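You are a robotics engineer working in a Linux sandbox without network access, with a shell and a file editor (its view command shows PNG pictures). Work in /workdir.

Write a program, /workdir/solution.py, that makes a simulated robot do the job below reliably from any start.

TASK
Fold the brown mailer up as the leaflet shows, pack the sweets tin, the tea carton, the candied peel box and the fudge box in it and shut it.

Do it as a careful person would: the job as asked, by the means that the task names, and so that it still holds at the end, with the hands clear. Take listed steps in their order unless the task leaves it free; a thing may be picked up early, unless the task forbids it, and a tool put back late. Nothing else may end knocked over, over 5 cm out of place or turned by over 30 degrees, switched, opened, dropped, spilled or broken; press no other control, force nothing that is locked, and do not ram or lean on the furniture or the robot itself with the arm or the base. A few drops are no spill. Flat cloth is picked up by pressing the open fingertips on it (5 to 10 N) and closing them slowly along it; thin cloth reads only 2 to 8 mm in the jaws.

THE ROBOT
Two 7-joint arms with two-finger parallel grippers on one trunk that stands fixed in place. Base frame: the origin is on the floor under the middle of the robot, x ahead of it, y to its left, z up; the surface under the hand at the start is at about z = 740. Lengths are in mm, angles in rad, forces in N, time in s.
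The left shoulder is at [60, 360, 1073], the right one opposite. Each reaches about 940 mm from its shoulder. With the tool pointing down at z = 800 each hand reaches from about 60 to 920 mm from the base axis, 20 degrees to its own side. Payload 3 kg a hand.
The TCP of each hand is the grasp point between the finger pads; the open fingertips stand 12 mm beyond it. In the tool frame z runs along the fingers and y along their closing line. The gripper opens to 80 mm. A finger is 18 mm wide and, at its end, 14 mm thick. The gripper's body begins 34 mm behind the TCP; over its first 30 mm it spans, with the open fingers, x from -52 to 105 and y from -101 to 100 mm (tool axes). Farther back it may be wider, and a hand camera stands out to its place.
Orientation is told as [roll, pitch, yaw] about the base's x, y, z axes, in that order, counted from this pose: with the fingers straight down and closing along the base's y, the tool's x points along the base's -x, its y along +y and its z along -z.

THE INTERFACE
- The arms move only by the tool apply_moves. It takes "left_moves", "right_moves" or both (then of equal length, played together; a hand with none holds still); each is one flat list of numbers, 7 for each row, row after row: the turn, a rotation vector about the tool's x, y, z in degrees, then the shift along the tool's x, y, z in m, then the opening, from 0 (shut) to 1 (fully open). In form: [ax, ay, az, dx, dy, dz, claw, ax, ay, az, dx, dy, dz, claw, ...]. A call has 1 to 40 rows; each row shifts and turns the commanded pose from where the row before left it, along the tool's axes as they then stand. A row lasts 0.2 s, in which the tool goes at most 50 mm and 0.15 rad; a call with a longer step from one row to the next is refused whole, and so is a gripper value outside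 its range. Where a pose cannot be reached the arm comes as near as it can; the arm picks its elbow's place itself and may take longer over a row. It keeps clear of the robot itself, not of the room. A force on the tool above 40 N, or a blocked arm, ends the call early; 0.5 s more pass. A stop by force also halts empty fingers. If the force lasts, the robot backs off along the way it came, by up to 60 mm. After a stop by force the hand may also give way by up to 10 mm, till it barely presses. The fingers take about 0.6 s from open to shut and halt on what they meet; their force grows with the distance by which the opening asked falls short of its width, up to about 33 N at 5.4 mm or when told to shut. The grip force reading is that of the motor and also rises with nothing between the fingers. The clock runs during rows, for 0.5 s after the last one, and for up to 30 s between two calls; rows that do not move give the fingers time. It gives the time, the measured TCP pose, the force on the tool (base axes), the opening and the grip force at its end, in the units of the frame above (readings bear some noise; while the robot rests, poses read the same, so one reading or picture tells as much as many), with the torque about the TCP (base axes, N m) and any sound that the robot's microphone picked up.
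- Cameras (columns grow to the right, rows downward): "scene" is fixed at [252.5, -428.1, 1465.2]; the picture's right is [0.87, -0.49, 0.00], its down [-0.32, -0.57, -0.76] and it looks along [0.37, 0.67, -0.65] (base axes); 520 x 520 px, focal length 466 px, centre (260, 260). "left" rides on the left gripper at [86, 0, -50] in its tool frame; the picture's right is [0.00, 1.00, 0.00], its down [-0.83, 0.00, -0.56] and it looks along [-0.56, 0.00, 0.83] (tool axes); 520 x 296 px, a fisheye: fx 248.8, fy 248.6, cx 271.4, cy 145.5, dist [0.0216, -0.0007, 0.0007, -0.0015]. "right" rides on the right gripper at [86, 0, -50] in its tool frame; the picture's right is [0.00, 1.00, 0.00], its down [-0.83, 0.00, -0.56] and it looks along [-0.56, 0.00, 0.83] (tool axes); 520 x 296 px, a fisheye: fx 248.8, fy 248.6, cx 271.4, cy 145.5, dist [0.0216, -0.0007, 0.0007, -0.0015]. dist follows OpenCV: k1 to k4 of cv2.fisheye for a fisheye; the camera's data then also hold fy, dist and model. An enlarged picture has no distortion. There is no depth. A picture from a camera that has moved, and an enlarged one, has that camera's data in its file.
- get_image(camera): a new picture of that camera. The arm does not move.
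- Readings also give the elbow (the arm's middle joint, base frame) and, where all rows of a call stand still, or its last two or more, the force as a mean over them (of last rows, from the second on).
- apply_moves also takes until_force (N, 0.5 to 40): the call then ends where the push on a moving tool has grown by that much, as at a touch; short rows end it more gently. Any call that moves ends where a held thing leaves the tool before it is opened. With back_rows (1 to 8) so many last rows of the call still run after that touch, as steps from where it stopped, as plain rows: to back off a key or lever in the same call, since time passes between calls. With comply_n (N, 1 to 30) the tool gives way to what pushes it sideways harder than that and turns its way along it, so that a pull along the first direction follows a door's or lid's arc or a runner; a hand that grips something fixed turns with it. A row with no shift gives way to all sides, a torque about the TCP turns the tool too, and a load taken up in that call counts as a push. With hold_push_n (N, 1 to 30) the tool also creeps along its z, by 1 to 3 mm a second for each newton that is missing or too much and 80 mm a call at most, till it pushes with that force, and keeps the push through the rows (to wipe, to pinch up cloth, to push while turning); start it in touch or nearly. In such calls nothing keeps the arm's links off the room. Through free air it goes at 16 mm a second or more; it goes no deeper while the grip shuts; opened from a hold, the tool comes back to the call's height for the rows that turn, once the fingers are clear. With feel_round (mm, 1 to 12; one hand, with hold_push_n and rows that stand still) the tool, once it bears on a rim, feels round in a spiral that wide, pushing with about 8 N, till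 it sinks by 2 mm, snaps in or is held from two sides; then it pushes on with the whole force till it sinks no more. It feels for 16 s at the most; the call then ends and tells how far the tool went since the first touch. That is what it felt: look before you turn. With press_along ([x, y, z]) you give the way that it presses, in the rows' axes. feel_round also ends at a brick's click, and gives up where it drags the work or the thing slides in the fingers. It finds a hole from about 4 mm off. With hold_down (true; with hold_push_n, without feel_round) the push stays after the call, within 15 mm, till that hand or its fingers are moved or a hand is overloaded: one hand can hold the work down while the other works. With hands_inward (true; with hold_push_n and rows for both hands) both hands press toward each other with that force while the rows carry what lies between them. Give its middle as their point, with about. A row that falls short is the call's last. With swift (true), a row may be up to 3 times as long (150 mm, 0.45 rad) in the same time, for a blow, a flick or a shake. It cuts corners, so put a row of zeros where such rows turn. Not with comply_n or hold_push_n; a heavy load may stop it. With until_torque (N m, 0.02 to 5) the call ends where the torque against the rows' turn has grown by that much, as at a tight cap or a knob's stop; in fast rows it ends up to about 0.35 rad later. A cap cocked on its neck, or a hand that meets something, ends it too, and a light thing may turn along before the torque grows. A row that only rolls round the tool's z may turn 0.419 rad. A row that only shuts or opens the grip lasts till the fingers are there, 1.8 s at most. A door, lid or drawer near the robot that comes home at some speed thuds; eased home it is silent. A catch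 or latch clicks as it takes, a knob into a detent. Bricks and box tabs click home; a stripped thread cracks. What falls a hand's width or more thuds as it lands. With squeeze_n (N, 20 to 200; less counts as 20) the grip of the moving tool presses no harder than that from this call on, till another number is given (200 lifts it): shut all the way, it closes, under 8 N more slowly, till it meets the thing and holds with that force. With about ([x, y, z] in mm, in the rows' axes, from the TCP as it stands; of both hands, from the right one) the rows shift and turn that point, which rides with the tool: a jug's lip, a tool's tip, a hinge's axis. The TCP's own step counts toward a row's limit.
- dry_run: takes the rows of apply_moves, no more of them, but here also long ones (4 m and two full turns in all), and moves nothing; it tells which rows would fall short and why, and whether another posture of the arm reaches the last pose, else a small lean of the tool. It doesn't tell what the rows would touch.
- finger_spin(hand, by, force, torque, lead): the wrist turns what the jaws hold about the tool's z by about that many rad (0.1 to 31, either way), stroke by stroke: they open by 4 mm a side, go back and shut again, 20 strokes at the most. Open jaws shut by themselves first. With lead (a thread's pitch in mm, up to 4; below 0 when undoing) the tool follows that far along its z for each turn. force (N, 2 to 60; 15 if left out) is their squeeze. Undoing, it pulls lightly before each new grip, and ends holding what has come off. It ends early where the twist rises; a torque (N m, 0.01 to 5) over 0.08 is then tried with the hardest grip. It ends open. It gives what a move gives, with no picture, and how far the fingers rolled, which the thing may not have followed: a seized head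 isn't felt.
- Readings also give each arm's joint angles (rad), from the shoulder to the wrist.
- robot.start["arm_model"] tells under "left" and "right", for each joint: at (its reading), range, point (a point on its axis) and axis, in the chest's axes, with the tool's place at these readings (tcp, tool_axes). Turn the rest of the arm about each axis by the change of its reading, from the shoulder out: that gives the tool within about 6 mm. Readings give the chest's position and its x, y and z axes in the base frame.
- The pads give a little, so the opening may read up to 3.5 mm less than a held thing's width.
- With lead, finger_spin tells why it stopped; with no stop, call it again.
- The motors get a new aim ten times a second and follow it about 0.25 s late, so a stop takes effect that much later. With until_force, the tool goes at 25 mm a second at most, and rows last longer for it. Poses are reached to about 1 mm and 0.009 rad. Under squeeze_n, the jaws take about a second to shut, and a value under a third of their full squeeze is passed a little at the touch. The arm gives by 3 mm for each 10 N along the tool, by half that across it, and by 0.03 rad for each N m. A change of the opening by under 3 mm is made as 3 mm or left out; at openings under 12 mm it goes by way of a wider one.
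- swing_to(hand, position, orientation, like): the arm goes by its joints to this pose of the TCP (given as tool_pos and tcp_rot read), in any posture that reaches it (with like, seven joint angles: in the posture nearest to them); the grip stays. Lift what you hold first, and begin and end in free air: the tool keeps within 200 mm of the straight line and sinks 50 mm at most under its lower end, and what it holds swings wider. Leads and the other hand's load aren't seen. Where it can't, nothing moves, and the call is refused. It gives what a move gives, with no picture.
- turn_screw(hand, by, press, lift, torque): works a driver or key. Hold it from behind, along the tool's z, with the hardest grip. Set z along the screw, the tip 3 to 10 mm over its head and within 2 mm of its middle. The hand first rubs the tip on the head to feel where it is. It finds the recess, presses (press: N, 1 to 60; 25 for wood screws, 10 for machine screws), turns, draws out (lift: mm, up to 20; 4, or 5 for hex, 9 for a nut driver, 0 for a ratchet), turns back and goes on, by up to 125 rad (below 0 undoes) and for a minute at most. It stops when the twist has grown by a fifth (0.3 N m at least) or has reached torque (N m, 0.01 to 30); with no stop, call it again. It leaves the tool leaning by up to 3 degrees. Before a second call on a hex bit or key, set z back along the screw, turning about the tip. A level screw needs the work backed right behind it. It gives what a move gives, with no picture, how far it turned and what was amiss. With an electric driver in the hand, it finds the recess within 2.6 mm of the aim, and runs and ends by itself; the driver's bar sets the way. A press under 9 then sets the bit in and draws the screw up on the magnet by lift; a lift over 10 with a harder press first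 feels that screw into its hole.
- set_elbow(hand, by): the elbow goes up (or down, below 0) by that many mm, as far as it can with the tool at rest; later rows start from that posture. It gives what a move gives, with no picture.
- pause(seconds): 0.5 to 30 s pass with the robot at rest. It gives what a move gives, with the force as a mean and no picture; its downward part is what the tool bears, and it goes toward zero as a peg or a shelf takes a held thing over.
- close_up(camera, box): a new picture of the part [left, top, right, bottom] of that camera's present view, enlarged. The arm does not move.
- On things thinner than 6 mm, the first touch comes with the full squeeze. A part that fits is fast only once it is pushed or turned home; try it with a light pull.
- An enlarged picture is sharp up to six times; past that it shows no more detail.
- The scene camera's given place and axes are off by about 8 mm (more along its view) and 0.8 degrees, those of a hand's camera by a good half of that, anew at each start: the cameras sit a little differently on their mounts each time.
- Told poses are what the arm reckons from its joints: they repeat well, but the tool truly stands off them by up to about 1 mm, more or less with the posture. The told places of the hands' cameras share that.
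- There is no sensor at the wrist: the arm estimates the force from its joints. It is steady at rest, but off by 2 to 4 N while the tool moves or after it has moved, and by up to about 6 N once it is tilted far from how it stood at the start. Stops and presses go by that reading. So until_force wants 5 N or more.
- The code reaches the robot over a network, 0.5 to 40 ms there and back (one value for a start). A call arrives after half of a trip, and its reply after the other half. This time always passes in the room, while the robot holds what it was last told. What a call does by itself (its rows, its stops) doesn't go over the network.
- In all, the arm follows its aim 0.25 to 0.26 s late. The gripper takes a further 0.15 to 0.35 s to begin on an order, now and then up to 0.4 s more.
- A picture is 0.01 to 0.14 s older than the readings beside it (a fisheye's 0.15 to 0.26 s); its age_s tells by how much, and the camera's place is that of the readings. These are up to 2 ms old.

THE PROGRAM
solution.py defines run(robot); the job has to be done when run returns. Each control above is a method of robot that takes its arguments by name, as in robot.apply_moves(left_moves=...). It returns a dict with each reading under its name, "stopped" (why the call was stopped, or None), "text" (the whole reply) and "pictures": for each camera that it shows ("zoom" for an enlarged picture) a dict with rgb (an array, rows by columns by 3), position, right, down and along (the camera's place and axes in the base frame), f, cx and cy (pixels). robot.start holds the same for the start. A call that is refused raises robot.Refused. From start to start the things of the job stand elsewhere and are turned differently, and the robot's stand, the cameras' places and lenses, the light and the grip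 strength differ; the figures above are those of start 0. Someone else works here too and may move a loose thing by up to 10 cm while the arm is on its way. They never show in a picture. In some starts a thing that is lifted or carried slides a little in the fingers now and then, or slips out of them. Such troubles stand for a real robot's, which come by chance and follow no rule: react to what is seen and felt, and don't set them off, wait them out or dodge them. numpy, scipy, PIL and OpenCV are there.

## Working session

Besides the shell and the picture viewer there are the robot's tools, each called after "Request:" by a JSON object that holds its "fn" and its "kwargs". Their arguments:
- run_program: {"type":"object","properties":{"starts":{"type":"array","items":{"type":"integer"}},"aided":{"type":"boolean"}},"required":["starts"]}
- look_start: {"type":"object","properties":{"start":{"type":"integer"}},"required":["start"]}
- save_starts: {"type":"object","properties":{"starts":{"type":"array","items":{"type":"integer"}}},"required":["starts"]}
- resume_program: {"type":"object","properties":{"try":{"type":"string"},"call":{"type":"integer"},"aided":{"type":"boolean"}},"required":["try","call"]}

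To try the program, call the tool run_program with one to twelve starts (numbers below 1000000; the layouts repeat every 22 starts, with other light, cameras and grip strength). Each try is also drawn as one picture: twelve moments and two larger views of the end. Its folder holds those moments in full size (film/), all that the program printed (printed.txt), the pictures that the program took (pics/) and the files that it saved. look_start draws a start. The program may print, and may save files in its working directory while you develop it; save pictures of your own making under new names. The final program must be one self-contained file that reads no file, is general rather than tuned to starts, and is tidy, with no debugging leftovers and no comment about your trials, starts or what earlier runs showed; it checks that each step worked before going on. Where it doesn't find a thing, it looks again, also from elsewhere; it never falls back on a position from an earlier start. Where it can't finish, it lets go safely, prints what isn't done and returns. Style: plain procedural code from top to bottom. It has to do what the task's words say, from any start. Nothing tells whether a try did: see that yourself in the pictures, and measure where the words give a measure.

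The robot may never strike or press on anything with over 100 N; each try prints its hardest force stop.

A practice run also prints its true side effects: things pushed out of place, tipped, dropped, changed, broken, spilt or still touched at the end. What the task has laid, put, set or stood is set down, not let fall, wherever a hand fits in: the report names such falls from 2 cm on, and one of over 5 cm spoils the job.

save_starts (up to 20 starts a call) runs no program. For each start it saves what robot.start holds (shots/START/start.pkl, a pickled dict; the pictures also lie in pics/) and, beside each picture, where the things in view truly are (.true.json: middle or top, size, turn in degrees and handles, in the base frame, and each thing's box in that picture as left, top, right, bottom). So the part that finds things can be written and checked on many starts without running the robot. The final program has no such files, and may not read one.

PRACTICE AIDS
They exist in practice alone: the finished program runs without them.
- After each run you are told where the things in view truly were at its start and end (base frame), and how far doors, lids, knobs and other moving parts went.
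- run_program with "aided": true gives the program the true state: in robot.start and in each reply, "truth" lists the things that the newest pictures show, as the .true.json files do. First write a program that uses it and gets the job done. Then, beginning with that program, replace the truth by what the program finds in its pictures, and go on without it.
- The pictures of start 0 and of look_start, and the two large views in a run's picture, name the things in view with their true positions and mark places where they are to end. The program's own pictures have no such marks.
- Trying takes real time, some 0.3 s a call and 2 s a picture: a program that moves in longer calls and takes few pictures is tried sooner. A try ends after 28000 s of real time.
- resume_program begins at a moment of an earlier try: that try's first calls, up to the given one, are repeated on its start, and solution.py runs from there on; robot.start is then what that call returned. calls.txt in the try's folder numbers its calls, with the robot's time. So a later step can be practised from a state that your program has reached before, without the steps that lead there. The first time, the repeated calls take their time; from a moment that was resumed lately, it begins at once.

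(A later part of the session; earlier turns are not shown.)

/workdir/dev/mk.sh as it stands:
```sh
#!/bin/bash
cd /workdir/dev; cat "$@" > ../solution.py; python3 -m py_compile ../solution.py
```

View /workdir/pics/a.png

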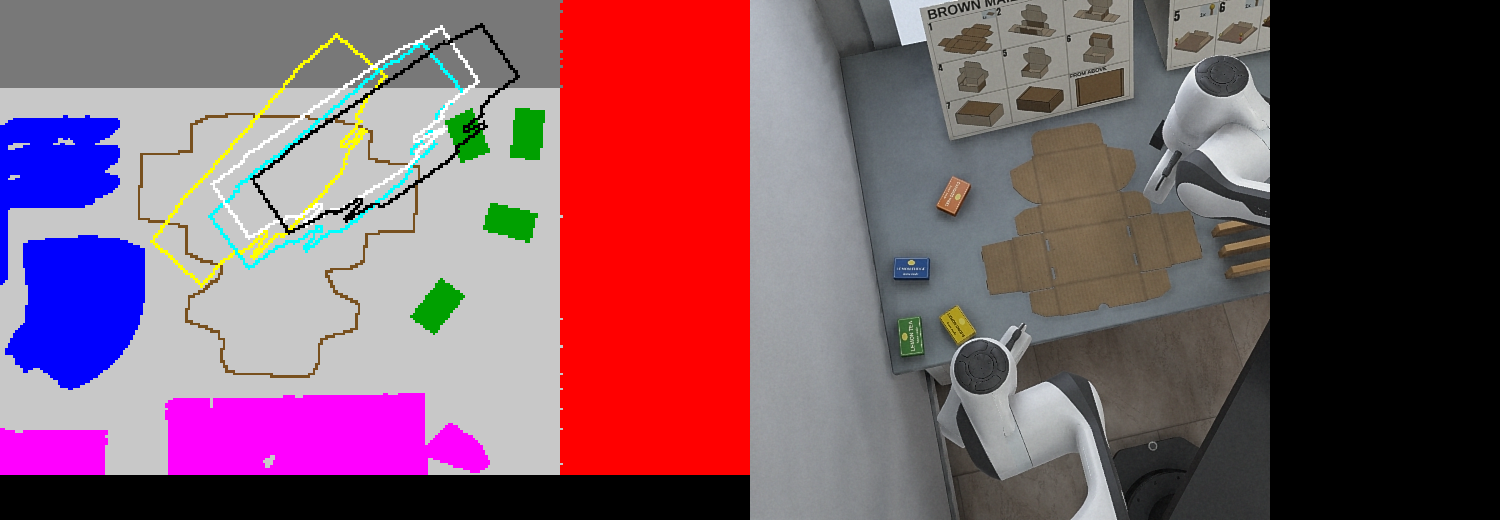

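```bash
cd /workdir && ls && wc -l src/*.py && cat mk.sh && cat src/a_head.py src/b_arms.py
```

```text
__pycache__
dev
mk.sh
pics
runs
shots
solution.py
src
start0
  245 src/a_head.py
  277 src/b_arms.py
  242 src/c_see.py
  141 src/d_room.py
  388 src/e_strokes.py
  240 src/f_plan.py
   70 src/g_look.py
  214 src/h_pack.py
   45 src/y_main.py
 1862 total
#!/bin/bash
cd /workdir; cat src/[a-y]_*.py > solution.py; for f in "$@"; do cat dev/$f.py >> solution.py; done; python3 -m py_compile solution.py
"""Folds the brown mailer as its leaflet shows, packs the four goods in it and shuts it.

Lengths are in mm and angles in degrees, but for the arms' joints (rad). The mailer's frame has its origin
on the table under the middle of its base, x toward its right side wall, y toward its lid and z up.
"""
from collections import namedtuple
from itertools import product
from types import SimpleNamespace

import cv2
import numpy as np
from scipy import ndimage
from scipy.spatial import cKDTree
from scipy.spatial.transform import Rotation

TABLE = 740.0
HANDS = ('left', 'right')
CAMERAS = ('left', 'right', 'scene')
OTHER = {'left': 'right', 'right': 'left'}
SIDE = {'left': -1, 'right': 1}
DOWN = np.diag([-1.0, 1.0, -1.0])

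# Length, width and height of each of the goods, and its colour as log(red / green), log(blue / green).
GOODS = {
    'sweets tin': ((70, 46, 20), (0.12, -1.1)),
    'tea carton': ((76, 46, 20), (-0.40, -0.55)),
    'candied peel box': ((76, 44, 19), (0.42, -0.50)),
    'fudge box': ((72, 44, 20), (-0.27, 0.30)),
}
TABLE_HUE = np.array([-0.045, 0.03])
CARD_HUE = np.array([0.16, -0.255])
# The map of the table: its ranges along the table's x and y, and the size of a cell.
MAP = (-300, 800), (-700, 900), 4

# The flat blank. Each panel has a parent, a point and the axis of its crease, and an outline.
PANELS = {
    'base': (None, (0, 0), (0, 0), [(-93, -59), (93, -59), (93, 59), (-93, 59)]),
    'front wall': ('base', (0, -59), (-1, 0), [(-90, -120.5), (90, -120.5), (90, -59), (-90, -59)]),
    'back wall': ('base', (0, 59), (1, 0), [(-90, 59), (90, 59), (90, 122), (-90, 122)]),
    'lid': ('back wall', (0, 122), (1, 0), [(-82, 122), (82, 122), (82, 237), (-82, 237)]),
    'tuck': ('lid', (0, 237), (1, 0), [(-77.5, 237), (77.5, 237), (77.5, 272), (71, 288), (55, 294),
                                       (-55, 294), (-71, 288), (-77.5, 272)]),
}
RIGHT_PANELS = {
    'front ear': ('front wall', 90, [(90, -118.5), (118, -116.5), (143.5, -103), (143.5, -65), (140, -61.5),
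                                     (90, -61.5)]),
    'back ear': ('back wall', 90, [(90, 61.5), (140, 61.5), (143.5, 65), (143.5, 104), (118, 117.5), (90, 120)]),
    'outer wall': ('base', 93, [(93, -60.5), (156, -60.5), (156, 60.5), (93, 60.5)]),
    'wall top': ('outer wall', 156, [(156, -58), (163, -58), (163, 58), (156, 58)]),
    'inner wall': ('wall top', 163, [(163, -56), (222, -53), (222, 53), (163, 56)]),
    'wing': ('lid', 82, [(82, 124), (93, 142), (102, 152), (114, 162), (135.5, 174), (135.5, 212), (82, 231)]),
}
PANELS.update({
    f'{hand} {name}': (f'{hand} {parent}' if parent in RIGHT_PANELS else parent, (side * x, 0), (0, -side),
                       [(side * u, v) for u, v in outline][::side])
    for hand, side in SIDE.items() for name, (parent, x, outline) in RIGHT_PANELS.items()})

# Where a shut finger fits into the corners of the blank's right side, with the way out; and the pairs that enclose it.
CORNERS = {'front': ((153.7, -75.7), -45), 'back': ((153.7, 75.7), 45), 'tuck': ((87.7, 252.2), 45)}
CORNER_PAIRS = [('front', 'back'), ('back', 'front'), ('front', 'tuck'), ('tuck', 'front')]
# The least, the usual and the greatest angle at which each crease rests once it is folded.
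GOALS = {'front wall': (72, 90, 120), 'back wall': (60, 80, 115), 'back ear': (58, 80, 135), 'front ear': (58, 85, 135),
         'outer wall': (80, 90, 105), 'wing': (85, 94, 130), 'tuck': (36, 52, 130), 'lid': (83, 90, 100)}
# What the opening reads with one layer of card in the fingers, and with a side wall that is rolled over.
CARD, DOUBLE_WALL = (1.2, 5.5), (7, 15)

Pose = namedtuple('Pose', 'T gap')
# A stroke may end with a pause or with a check of the opening. It may be left out once the tabs have clicked, and it
# may feel for the table, so that the later ones pass just over it.
Stroke = namedtuple('Stroke', 'paths step pause holds till_click feels', defaults=(0, None, False, False))
Step = namedtuple('Step', 'name strokes hands creases')
S = SimpleNamespace()


class Trouble(Exception):
    """A step did not go as it should."""


class Slip(Trouble):
    """What a hand held has left its fingers."""


# ---------------------------------------------------------------- geometry

def cs(angle):
    return np.cos(np.radians(angle)), np.sin(np.radians(angle))


def turn(axis, angle):
    """Rotation matrix about a unit axis."""
    c, s = cs(angle)
    x, y, z = axis
    cross = np.array([[0, -z, y], [z, 0, -x], [-y, x, 0]])
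    return np.eye(3) + s * cross + (1 - c) * cross @ cross


def rx(angle):
    return turn((1, 0, 0), angle)


def ry(angle):
    return turn((0, 1, 0), angle)


def rz(angle):
    return turn((0, 0, 1), angle)


def frame(rotation, origin):
    T = np.eye(4)
    T[:3, :3], T[:3, 3] = rotation, origin
    return T


def flat(x, y, yaw):
    """A frame that lies on the table."""
    return frame(rz(yaw), (x, y, TABLE))


def heading(T):
    return np.degrees(np.arctan2(T[1, 0], T[0, 0]))


def pivot(point, rotation):
    point = np.array(point, float)
    return frame(rotation, point - rotation @ point)


def carry(T, points):
    return np.asarray(points, float) @ T[:3, :3].T + T[:3, 3]


def seen_from(T, points):
    return (np.asarray(points, float) - T[:3, 3]) @ T[:3, :3]


def unit(vectors):
    return vectors / (np.linalg.norm(vectors, axis=-1, keepdims=True) + 1e-9)


def wrap(angle, period=360):
    return (angle + period / 2) % period - period / 2


def blend(A, B, t):
    spin = Rotation.from_matrix(A[:3, :3].T @ B[:3, :3]).as_rotvec()
    return frame(A[:3, :3] @ Rotation.from_rotvec(spin * t).as_matrix(), A[:3, 3] * (1 - t) + B[:3, 3] * t)


def steps_between(A, B, step, spin):
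    angle = np.arccos(np.clip((np.trace(A[:3, :3].T @ B[:3, :3]) - 1) / 2, -1, 1))
    return max(1, int(np.ceil(max(np.linalg.norm(A[:3, 3] - B[:3, 3]) / step, angle / spin) - 1e-3)))


def slab(outline, half):
    """A flat piece: points along its outline with their tangents, and the half planes of its hull."""
    corners = np.array(outline, float)
    points, tangents = [], []
    for a, b in zip(corners, np.roll(corners, -1, 0)):
        n = max(1, int(np.linalg.norm(b - a) / 5))
        points += [[*(a + (b - a) * (i + 0.5) / n), half] for i in range(n)]
        tangents += [[*unit(b - a), 0]] * n
    hull = cv2.convexHull(corners.astype(np.float32))[:, 0].astype(float)
    normals = unit(np.roll(hull, -1, 0) - hull)[:, ::-1] * (1, -1)
    return SimpleNamespace(points=np.array(points), tangents=np.array(tangents), half=half, corners=corners,
                           normals=normals, limits=(normals * hull).sum(1))


SLABS = {name: slab(panel[3], 1.5) for name, panel in PANELS.items()}
SLABS.update({name: slab(np.array([(-1, -1), (1, -1), (1, 1), (-1, 1)]) * size[:2] / 2, size[2] / 2)
              for name, (size, _) in GOODS.items()})


def pieces(state):
    """The frames of a thing's flat pieces. A state holds its name, its place and its creases' angles."""
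    root = frame(rz(state['yaw']), (state['x'], state['y'], TABLE + state.get('z', 0)))
    if state['name'] in GOODS:
        return {state['name']: root}
    frames = {}
    for name, (parent, point, axis, _) in PANELS.items():
        frames[name] = frames[parent] if parent else root
        if state.get(name):
            frames[name] = frames[name] @ pivot((*point, 1.5), turn((*axis, 0), state[name]))
    return frames


def place(state=None):
    """The frame under a thing; the mailer's if none is named."""
    state = state or S.mailer
    return flat(state['x'], state['y'], state['yaw'])


def surface(state, spacing=14):
    """Points spread over a thing's flat pieces."""
    clouds = []
    for name, T in pieces(state).items():
        piece = SLABS[name]
        low, high = piece.corners.min(0), piece.corners.max(0)
        inner = np.mgrid[low[0]:high[0]:spacing, low[1]:high[1]:spacing].reshape(2, -1).T
        inner = inner[(inner @ piece.normals.T < piece.limits).all(1)]
        clouds.append(carry(T, np.vstack([piece.points[::2], np.c_[inner, np.full(len(inner), piece.half)]])))
    return np.vstack(clouds)


def tips(x, y, z, yaw=0, tx=0, ty=0, gap=0):
    """A hand's pose by the middle between its fingertips, in the mailer's frame.

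    At yaw 0 its camera is toward the front and the fingers close along x; tx leans it to the front, ty to the right.
    """
    R = rx(tx) @ ry(ty) @ rz(yaw + 90) @ DOWN
    return Pose(frame(R, np.array([x, y, z]) - 12 * R[:, 2]), gap)


def moved(T, pose):
    return Pose(T @ pose.T, pose.gap)


def shifted(pose, x=0, y=0, z=0):
    return moved(frame(np.eye(3), (x, y, z)), pose)


def backed(pose, distance):
    return Pose(pose.T @ frame(np.eye(3), (0, 0, -distance)), pose.gap)


def opened(pose, gap):
    return Pose(pose.T, gap)


def within(T):
    """Turns poses that are given in the frame T into poses in the mailer's frame."""
    return np.linalg.inv(place()) @ T


def dense(path, step=30, spin=0.12):
    poses = path[:1]
    for a, b in zip(path, path[1:]):
        poses += between(a, b, steps_between(a.T, b.T, step, spin))
    return poses


def between(a, b, count):
    return [Pose(blend(a.T, b.T, t), a.gap + (b.gap - a.gap) * t) for t in np.arange(1, count + 1) / count]


# ---------------------------------------------------------------- the arms

def load_arms(start):
    S.arms = {}
    for hand in HANDS:
        arm = SimpleNamespace(**{key: np.array(value, float) for key, value in start['arm_model'][hand].items()})
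        arm.axis = unit(arm.axis)
        arm.cross = np.cross(np.eye(3), arm.axis[:, None])
        arm.tool_axes = Rotation.from_matrix(arm.tool_axes.T).as_matrix()
        arm.point, arm.tcp = arm.point + start['chest position'], arm.tcp + start['chest position']
        S.arms[hand] = arm


def forward(hand, joints):
    """For rows of joint angles: the tool's axes and place, and each joint's point and axis."""
    arm = S.arms[hand]
    angles = (joints - arm.at)[..., None, None]
    turns = np.eye(3) + np.sin(angles) * arm.cross + (1 - np.cos(angles)) * (arm.cross @ arm.cross)
    R, t = np.tile(np.eye(3), (len(joints), 1, 1)), np.zeros((len(joints), 3))
    points, axes = np.zeros((2, len(joints), 7, 3))
    for i in range(7):
        points[:, i], axes[:, i] = R @ arm.point[i] + t, R @ arm.axis[i]
        R = R @ turns[:, i]
        t = points[:, i] - R @ arm.point[i]
    tcp = R @ arm.tcp + t
    slope = np.concatenate([np.cross(axes, tcp[:, None] - points) / 1000, axes], 2)
    return SimpleNamespace(R=R @ arm.tool_axes, tcp=tcp, points=points, axes=axes, slope=slope)


def follow(hand, joints, T, rounds=3):
    """Takes postures to a nearby pose by the least change. Gives them with their shape and what error is left."""
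    for _ in range(rounds):
        shape = forward(hand, joints)
        error = np.c_[(T[:3, 3] - shape.tcp) / 1000, 0.5 * np.cross(shape.R, T[:3, :3], axis=-2).sum(2)]
        normal = shape.slope.transpose(0, 2, 1) @ shape.slope + 1e-4 * np.eye(6)
        joints = joints + np.clip((shape.slope @ np.linalg.solve(normal, error[..., None]))[..., 0], -0.5, 0.5)
    return joints, shape, np.linalg.norm(error, axis=1)


def postures(hand, T):
    """The arm's elbow-up postures for one pose."""
    arm = S.arms[hand]
    bearing = np.arctan2(*(T[:2, 3] - arm.point[0, :2])[::-1])
    roll = wrap(SIDE[hand] * (bearing - np.arctan2(-T[1, 0], -T[0, 0])) + np.pi / 4, 2 * np.pi) - np.pi / 4
    joints = np.tile([SIDE[hand] * bearing, 0.5, 0, 2.1, 0, 0.8, roll], (2, 1))
    shape = forward(hand, joints)
    for pose in dense([Pose(frame(shape.R[0], shape.tcp[0]), 0), Pose(T, 0)], 50, 0.15):
        joints = follow(hand, joints, pose.T, 2)[0]
    low, high = arm.range.T
    found, way, going = [], np.outer((1, -1), np.eye(7)[0]), np.ones(2, bool)
    for _ in range(28):
        joints, shape, error = follow(hand, joints, T)
        going &= shape.points[:, 3, 2] > 1100
        turned = wrap(joints - (low + high) / 2, 2 * np.pi) + (low + high) / 2
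        found += list(turned[going & (error < 3e-3) & (np.minimum(turned - low, high - turned) > 0.03).all(1)])
        idle = np.linalg.svd(shape.slope)[0][..., -1]
        way = idle * np.sign((idle * way).sum(1, keepdims=True))
        joints = joints + 0.25 * way
    return np.array(found).reshape(-1, 7)


def hand_balls(R, tcp, gap):
    """Balls that cover a hand: their middles and radii."""
    balls = [(0, k * (gap / 2 + out), up, radius) for k in (-1, 1) for out, up, radius in ((7, 10, 10), (13, 32, 14))]
    balls += [(0, y, up, radius) for y in (-76, -38, 0, 38, 76) for up, radius in ((73, 28), (100, 31))]
    balls += [(89, 0, 78, 24), (58, 0, 110, 22), (-41, 0, 76, 20), (-36, 36, 146, 30), (-36, -36, 146, 30)]
    balls = np.array(balls + [(0, 0, up, 48) for up in (160, 205, 255)])
    local = balls[:, :3] * (1, 1, -1) + (0, 0, 12)
    return local @ np.swapaxes(R, -1, -2) + tcp[..., None, :], balls[:, 3]


def arm_balls(hand, shape):
    """Balls that cover an arm from the middle of its upper arm to its wrist."""
    shoulder, elbow, wrist = (shape.points[:, i] for i in (1, 3, 5))
    along, bracket = unit(elbow - wrist), SIDE[hand] * shape.axes[:, 5]
    balls = [((shoulder + 2 * elbow) / 3, 70), (elbow + 45 * shape.axes[:, 3], 68), (elbow - 45 * shape.axes[:, 3], 68)]
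    balls += [(wrist + up * along + out * bracket, radius) for up, out, radius in (
        (300, 0, 62), (220, 0, 60), (150, 65, 42), (80, 82, 38), (0, 70, 52), (0, 0, 54))]
    return np.stack([ball[0] for ball in balls], 1), np.array([ball[1] for ball in balls], float)


def whole_arm(hand, shape, gap):
    parts = arm_balls(hand, shape), hand_balls(shape.R, shape.tcp, gap)
    return np.concatenate([part[0] for part in parts], 1), np.concatenate([part[1] for part in parts])


def joints_now(hand):
    return np.array([S.reply[f'{hand}_joint angles']])


def arm_now(hand):
    middles, radii = whole_arm(hand, forward(hand, joints_now(hand)), S.gap[hand])
    return middles[0], radii


def on_map(distance, points):
    """A map's values under the given points."""
    cells = (seen_from(S.table, points)[..., :2] - (MAP[0][0], MAP[1][0])) / MAP[2] + 0.5
    return distance[tuple(np.moveaxis(np.clip(cells, 0, np.array(distance.shape) - 1).astype(int), -1, 0))]


def room_gap(points, layers=None):
    """How far points are from the wall and from what stands on the table."""
    gap = np.full(points.shape[:-1], 300.0)
    for height, distance in (S.layers[name] for name in layers or S.layers):
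        gap = np.minimum(gap, np.hypot(on_map(distance, points), np.maximum(0, points[..., 2] - TABLE - height)))
    return gap


def crowding(hand, mailer=None, company=True):
    """A function that tells for rows of balls how far they cut into the margin that all else should be given."""
    card = cKDTree(surface(mailer or S.mailer))
    others, other_radii = arm_now(OTHER[hand])

    def depth(middles, radii):
        gap = np.minimum(np.minimum(room_gap(middles), card.query(middles)[0]), middles[..., 2] - TABLE + 10)
        if company:
            apart = np.linalg.norm(middles[..., None, :] - others, axis=-1) - other_radii
            gap = np.minimum(gap, apart.min(-1) - 5)
        return np.maximum(0, 28 + radii - gap).max(-1)
    return depth


def strain(hand, joints, path, depth):
    """For each starting posture, the worst that a path in the base frame asks of the arm. Under 1 is easy."""
    low, high = S.arms[hand].range.T
    worst = np.zeros(len(joints))
    for pose in path:
        before = joints
        joints, shape, error = follow(hand, joints, pose.T)
        elbow = shape.points[:, 3]
        inward = np.minimum(170 + SIDE[hand] * elbow[:, 1], 330 - np.hypot(elbow[:, 0], elbow[:, 1]))
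        costs = (40 * (np.maximum(0, 0.3 - np.minimum(joints - low, high - joints)) ** 2).sum(1),
                 10 * np.maximum(0, np.abs(joints - before).max(1) - 0.2), 400 * np.maximum(0, error - 0.003),
                 10 * np.maximum(0, 0.75 - joints[:, 3]) ** 2,
                 (np.maximum(0, inward) / 70) ** 2, (np.maximum(0, 1130 - elbow[:, 2]) / 80) ** 2,
                 (np.maximum(0, -SIDE[hand] * elbow[:, 1] - 430) / 90) ** 2,
                 (depth(*arm_balls(hand, shape)) / 15) ** 2)
        worst = np.maximum(worst, sum(costs))
    return worst


def ranked_postures(hand, path, mailer=None, company=True):
    """The postures in which the arm can begin a path, each with its strain, the easiest first."""
    poses = dense([moved(place(mailer), pose) for pose in path])
    joints = postures(hand, poses[0].T)
    if not len(joints):
        return []
    costs = strain(hand, joints, poses, crowding(hand, mailer, company))
    return sorted(zip(costs, joints), key=lambda option: option[0])


def ease(hand, path, mailer=None, company=True):
    options = ranked_postures(hand, path, mailer, company)
    return options[0][0] if options else np.inf


def measured(hand):
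    R = Rotation.from_euler('xyz', S.reply[f'{hand}_tcp_rot']).as_matrix() @ DOWN
    return frame(R, S.reply[f'{hand}_tool_pos'])


def here(hand):
    """The pose that the hand was last told, in the mailer's frame."""
    return Pose(within(S.aim[hand]), S.gap[hand])


def wait(seconds):
    S.reply = S.robot.pause(seconds=seconds)


def row(a, b):
    change = np.linalg.inv(a.T) @ b.T
    spin = Rotation.from_matrix(change[:3, :3]).as_rotvec(degrees=True)
    return [float(v) for v in (*spin, *change[:3, 3] / 1000, np.clip(b.gap / 80, 0, 1))]


def move(paths, step=40, spin=0.14, touch=None):
    """Takes hands along their paths together, step mm a row. With touch (N), tells whether one met something."""
    poses = {hand: [Pose(S.aim[hand], S.gap[hand])] for hand in paths}
    for i in range(max(map(len, paths.values()))):
        goals = {hand: moved(place(), path[min(i, len(path) - 1)]) for hand, path in paths.items()}
        count = max(steps_between(poses[hand][-1].T, goals[hand].T, step, spin) for hand in paths)
        for hand in paths:
            poses[hand] += between(poses[hand][-1], goals[hand], count)
    S.working = hand
    for first in range(0, len(poses[hand]) - 1, 40):
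        part = {hand: poses[hand][first:first + 41] for hand in paths}
        rows = {f'{hand}_moves': sum(map(row, part[hand], part[hand][1:]), []) for hand in paths}
        S.reply = S.robot.apply_moves(**rows, **({'until_force': touch} if touch else {}))
        S.clicks += str(S.reply.get('heard')).count('click')
        for hand in paths:
            S.aim[hand], S.gap[hand] = part[hand][-1]
        if S.reply['stopped']:
            return halt(part)
        for hand in paths:
            short = np.linalg.norm(measured(hand)[:3, 3] - S.aim[hand][:3, 3])
            if short > 6 + 0.7 * np.linalg.norm(S.reply[f'{hand}_force']):
                S.aim[hand] = measured(hand)
                raise Trouble(f'the {hand} hand fell short by {short:.0f} mm')
    return False


def halt(poses):
    """Takes note of where a call was stopped. A touch that was asked for is no trouble."""
    why = S.reply['stopped']
    touched = 'as was asked' in why
    for hand in HANDS:
        S.aim[hand] = measured(hand)
        if hand in poses:
            nearest = min(dense(poses[hand], 0.5), key=lambda p: np.linalg.norm((p.T - S.aim[hand])[:3, 3]))
            S.gap[hand] = nearest.gap
            if touched:
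                S.aim[hand] = nearest.T
    if touched:
        return True
    raise (Slip if 'left the tool' in why else Trouble)(why.split(';')[0])


def grip(hand, gap=0):
    """Opens or shuts the fingers in place. Gives the opening that they reach."""
    move({hand: [opened(here(hand), gap)] * 2})
    return S.reply[f'{hand}_opening']


def climb(hand, joints, T, heights):
    """The postures that an arm takes as its tool goes straight up, and how far it can go."""
    steps = [joints]
    low, high = S.arms[hand].range.T
    for height in heights[1:]:
        joints, _, error = follow(hand, joints, frame(np.eye(3), (0, 0, height)) @ T)
        if error[0] > 0.004 or (np.minimum(joints - low, high - joints) < 0.05).any():
            break
        steps.append(joints)
    return np.vstack(steps)


def routes(hand, goal, T, gap, depth):
    """Ways from here to a posture: up, across by the joints and down. Each with its cost and its two heights."""
    heights = np.arange(0, 281, 40)
    ends = climb(hand, joints_now(hand), S.aim[hand], heights), climb(hand, goal[None], T, heights)
    near = [depth(*whole_arm(hand, forward(hand, end), width)) for end, width in zip(ends, (S.gap[hand], gap))]
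    allowed = max(near[0][0], near[1][0])
    for i in range(0, len(ends[0]), 2):
        for j in range(0, len(ends[1]), 2):
            across = np.linspace(ends[0][i], ends[1][j], 4 + int(np.abs(ends[0][i] - ends[1][j]).max() / 0.08))
            worst = depth(*whole_arm(hand, forward(hand, across), S.gap[hand]))
            lifts = max(near[0][:i + 1].max(), near[1][:j + 1].max())
            cost = (np.maximum(worst.max(), lifts - allowed) / 12) ** 2 + worst.mean() / 8
            yield cost + 0.02 * (i + j) + 0.04 * np.abs(across[-1] - across[0]).sum(), heights[i], heights[j], ends[1][j]


def stage(hand, path, company=True, limit=12):
    """Brings a hand to the beginning of a path, in the posture that suits the whole of it."""
    T, depth = place() @ path[0].T, crowding(hand)
    options = [(cost + route[0], *route[1:]) for cost, joints in ranked_postures(hand, path, None, company)[:6]
               if cost < limit for route in routes(hand, joints, T, path[0].gap, depth)]
    for cost, rise, drop, joints in sorted(options, key=lambda option: option[0])[:4]:
        if cost > limit + 8:
            break
        if rise:
            move({hand: [shifted(here(hand), z=rise)]}, 48)
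        top = frame(np.eye(3), (0, 0, drop)) @ T
        try:
            S.reply = S.robot.swing_to(hand=hand, position=top[:3, 3].tolist(), like=joints.tolist(),
                                       orientation=Rotation.from_matrix(top[:3, :3] @ DOWN).as_euler('xyz').tolist())
        except S.robot.Refused:
            continue
        S.aim[hand] = top
        if S.reply['stopped']:
            halt({})
        if drop or S.gap[hand] != path[0].gap:
            move({hand: [opened(here(hand), path[0].gap), path[0]]}, 48)
        return
    raise Trouble(f'the {hand} hand has no clear way to its next place')
```

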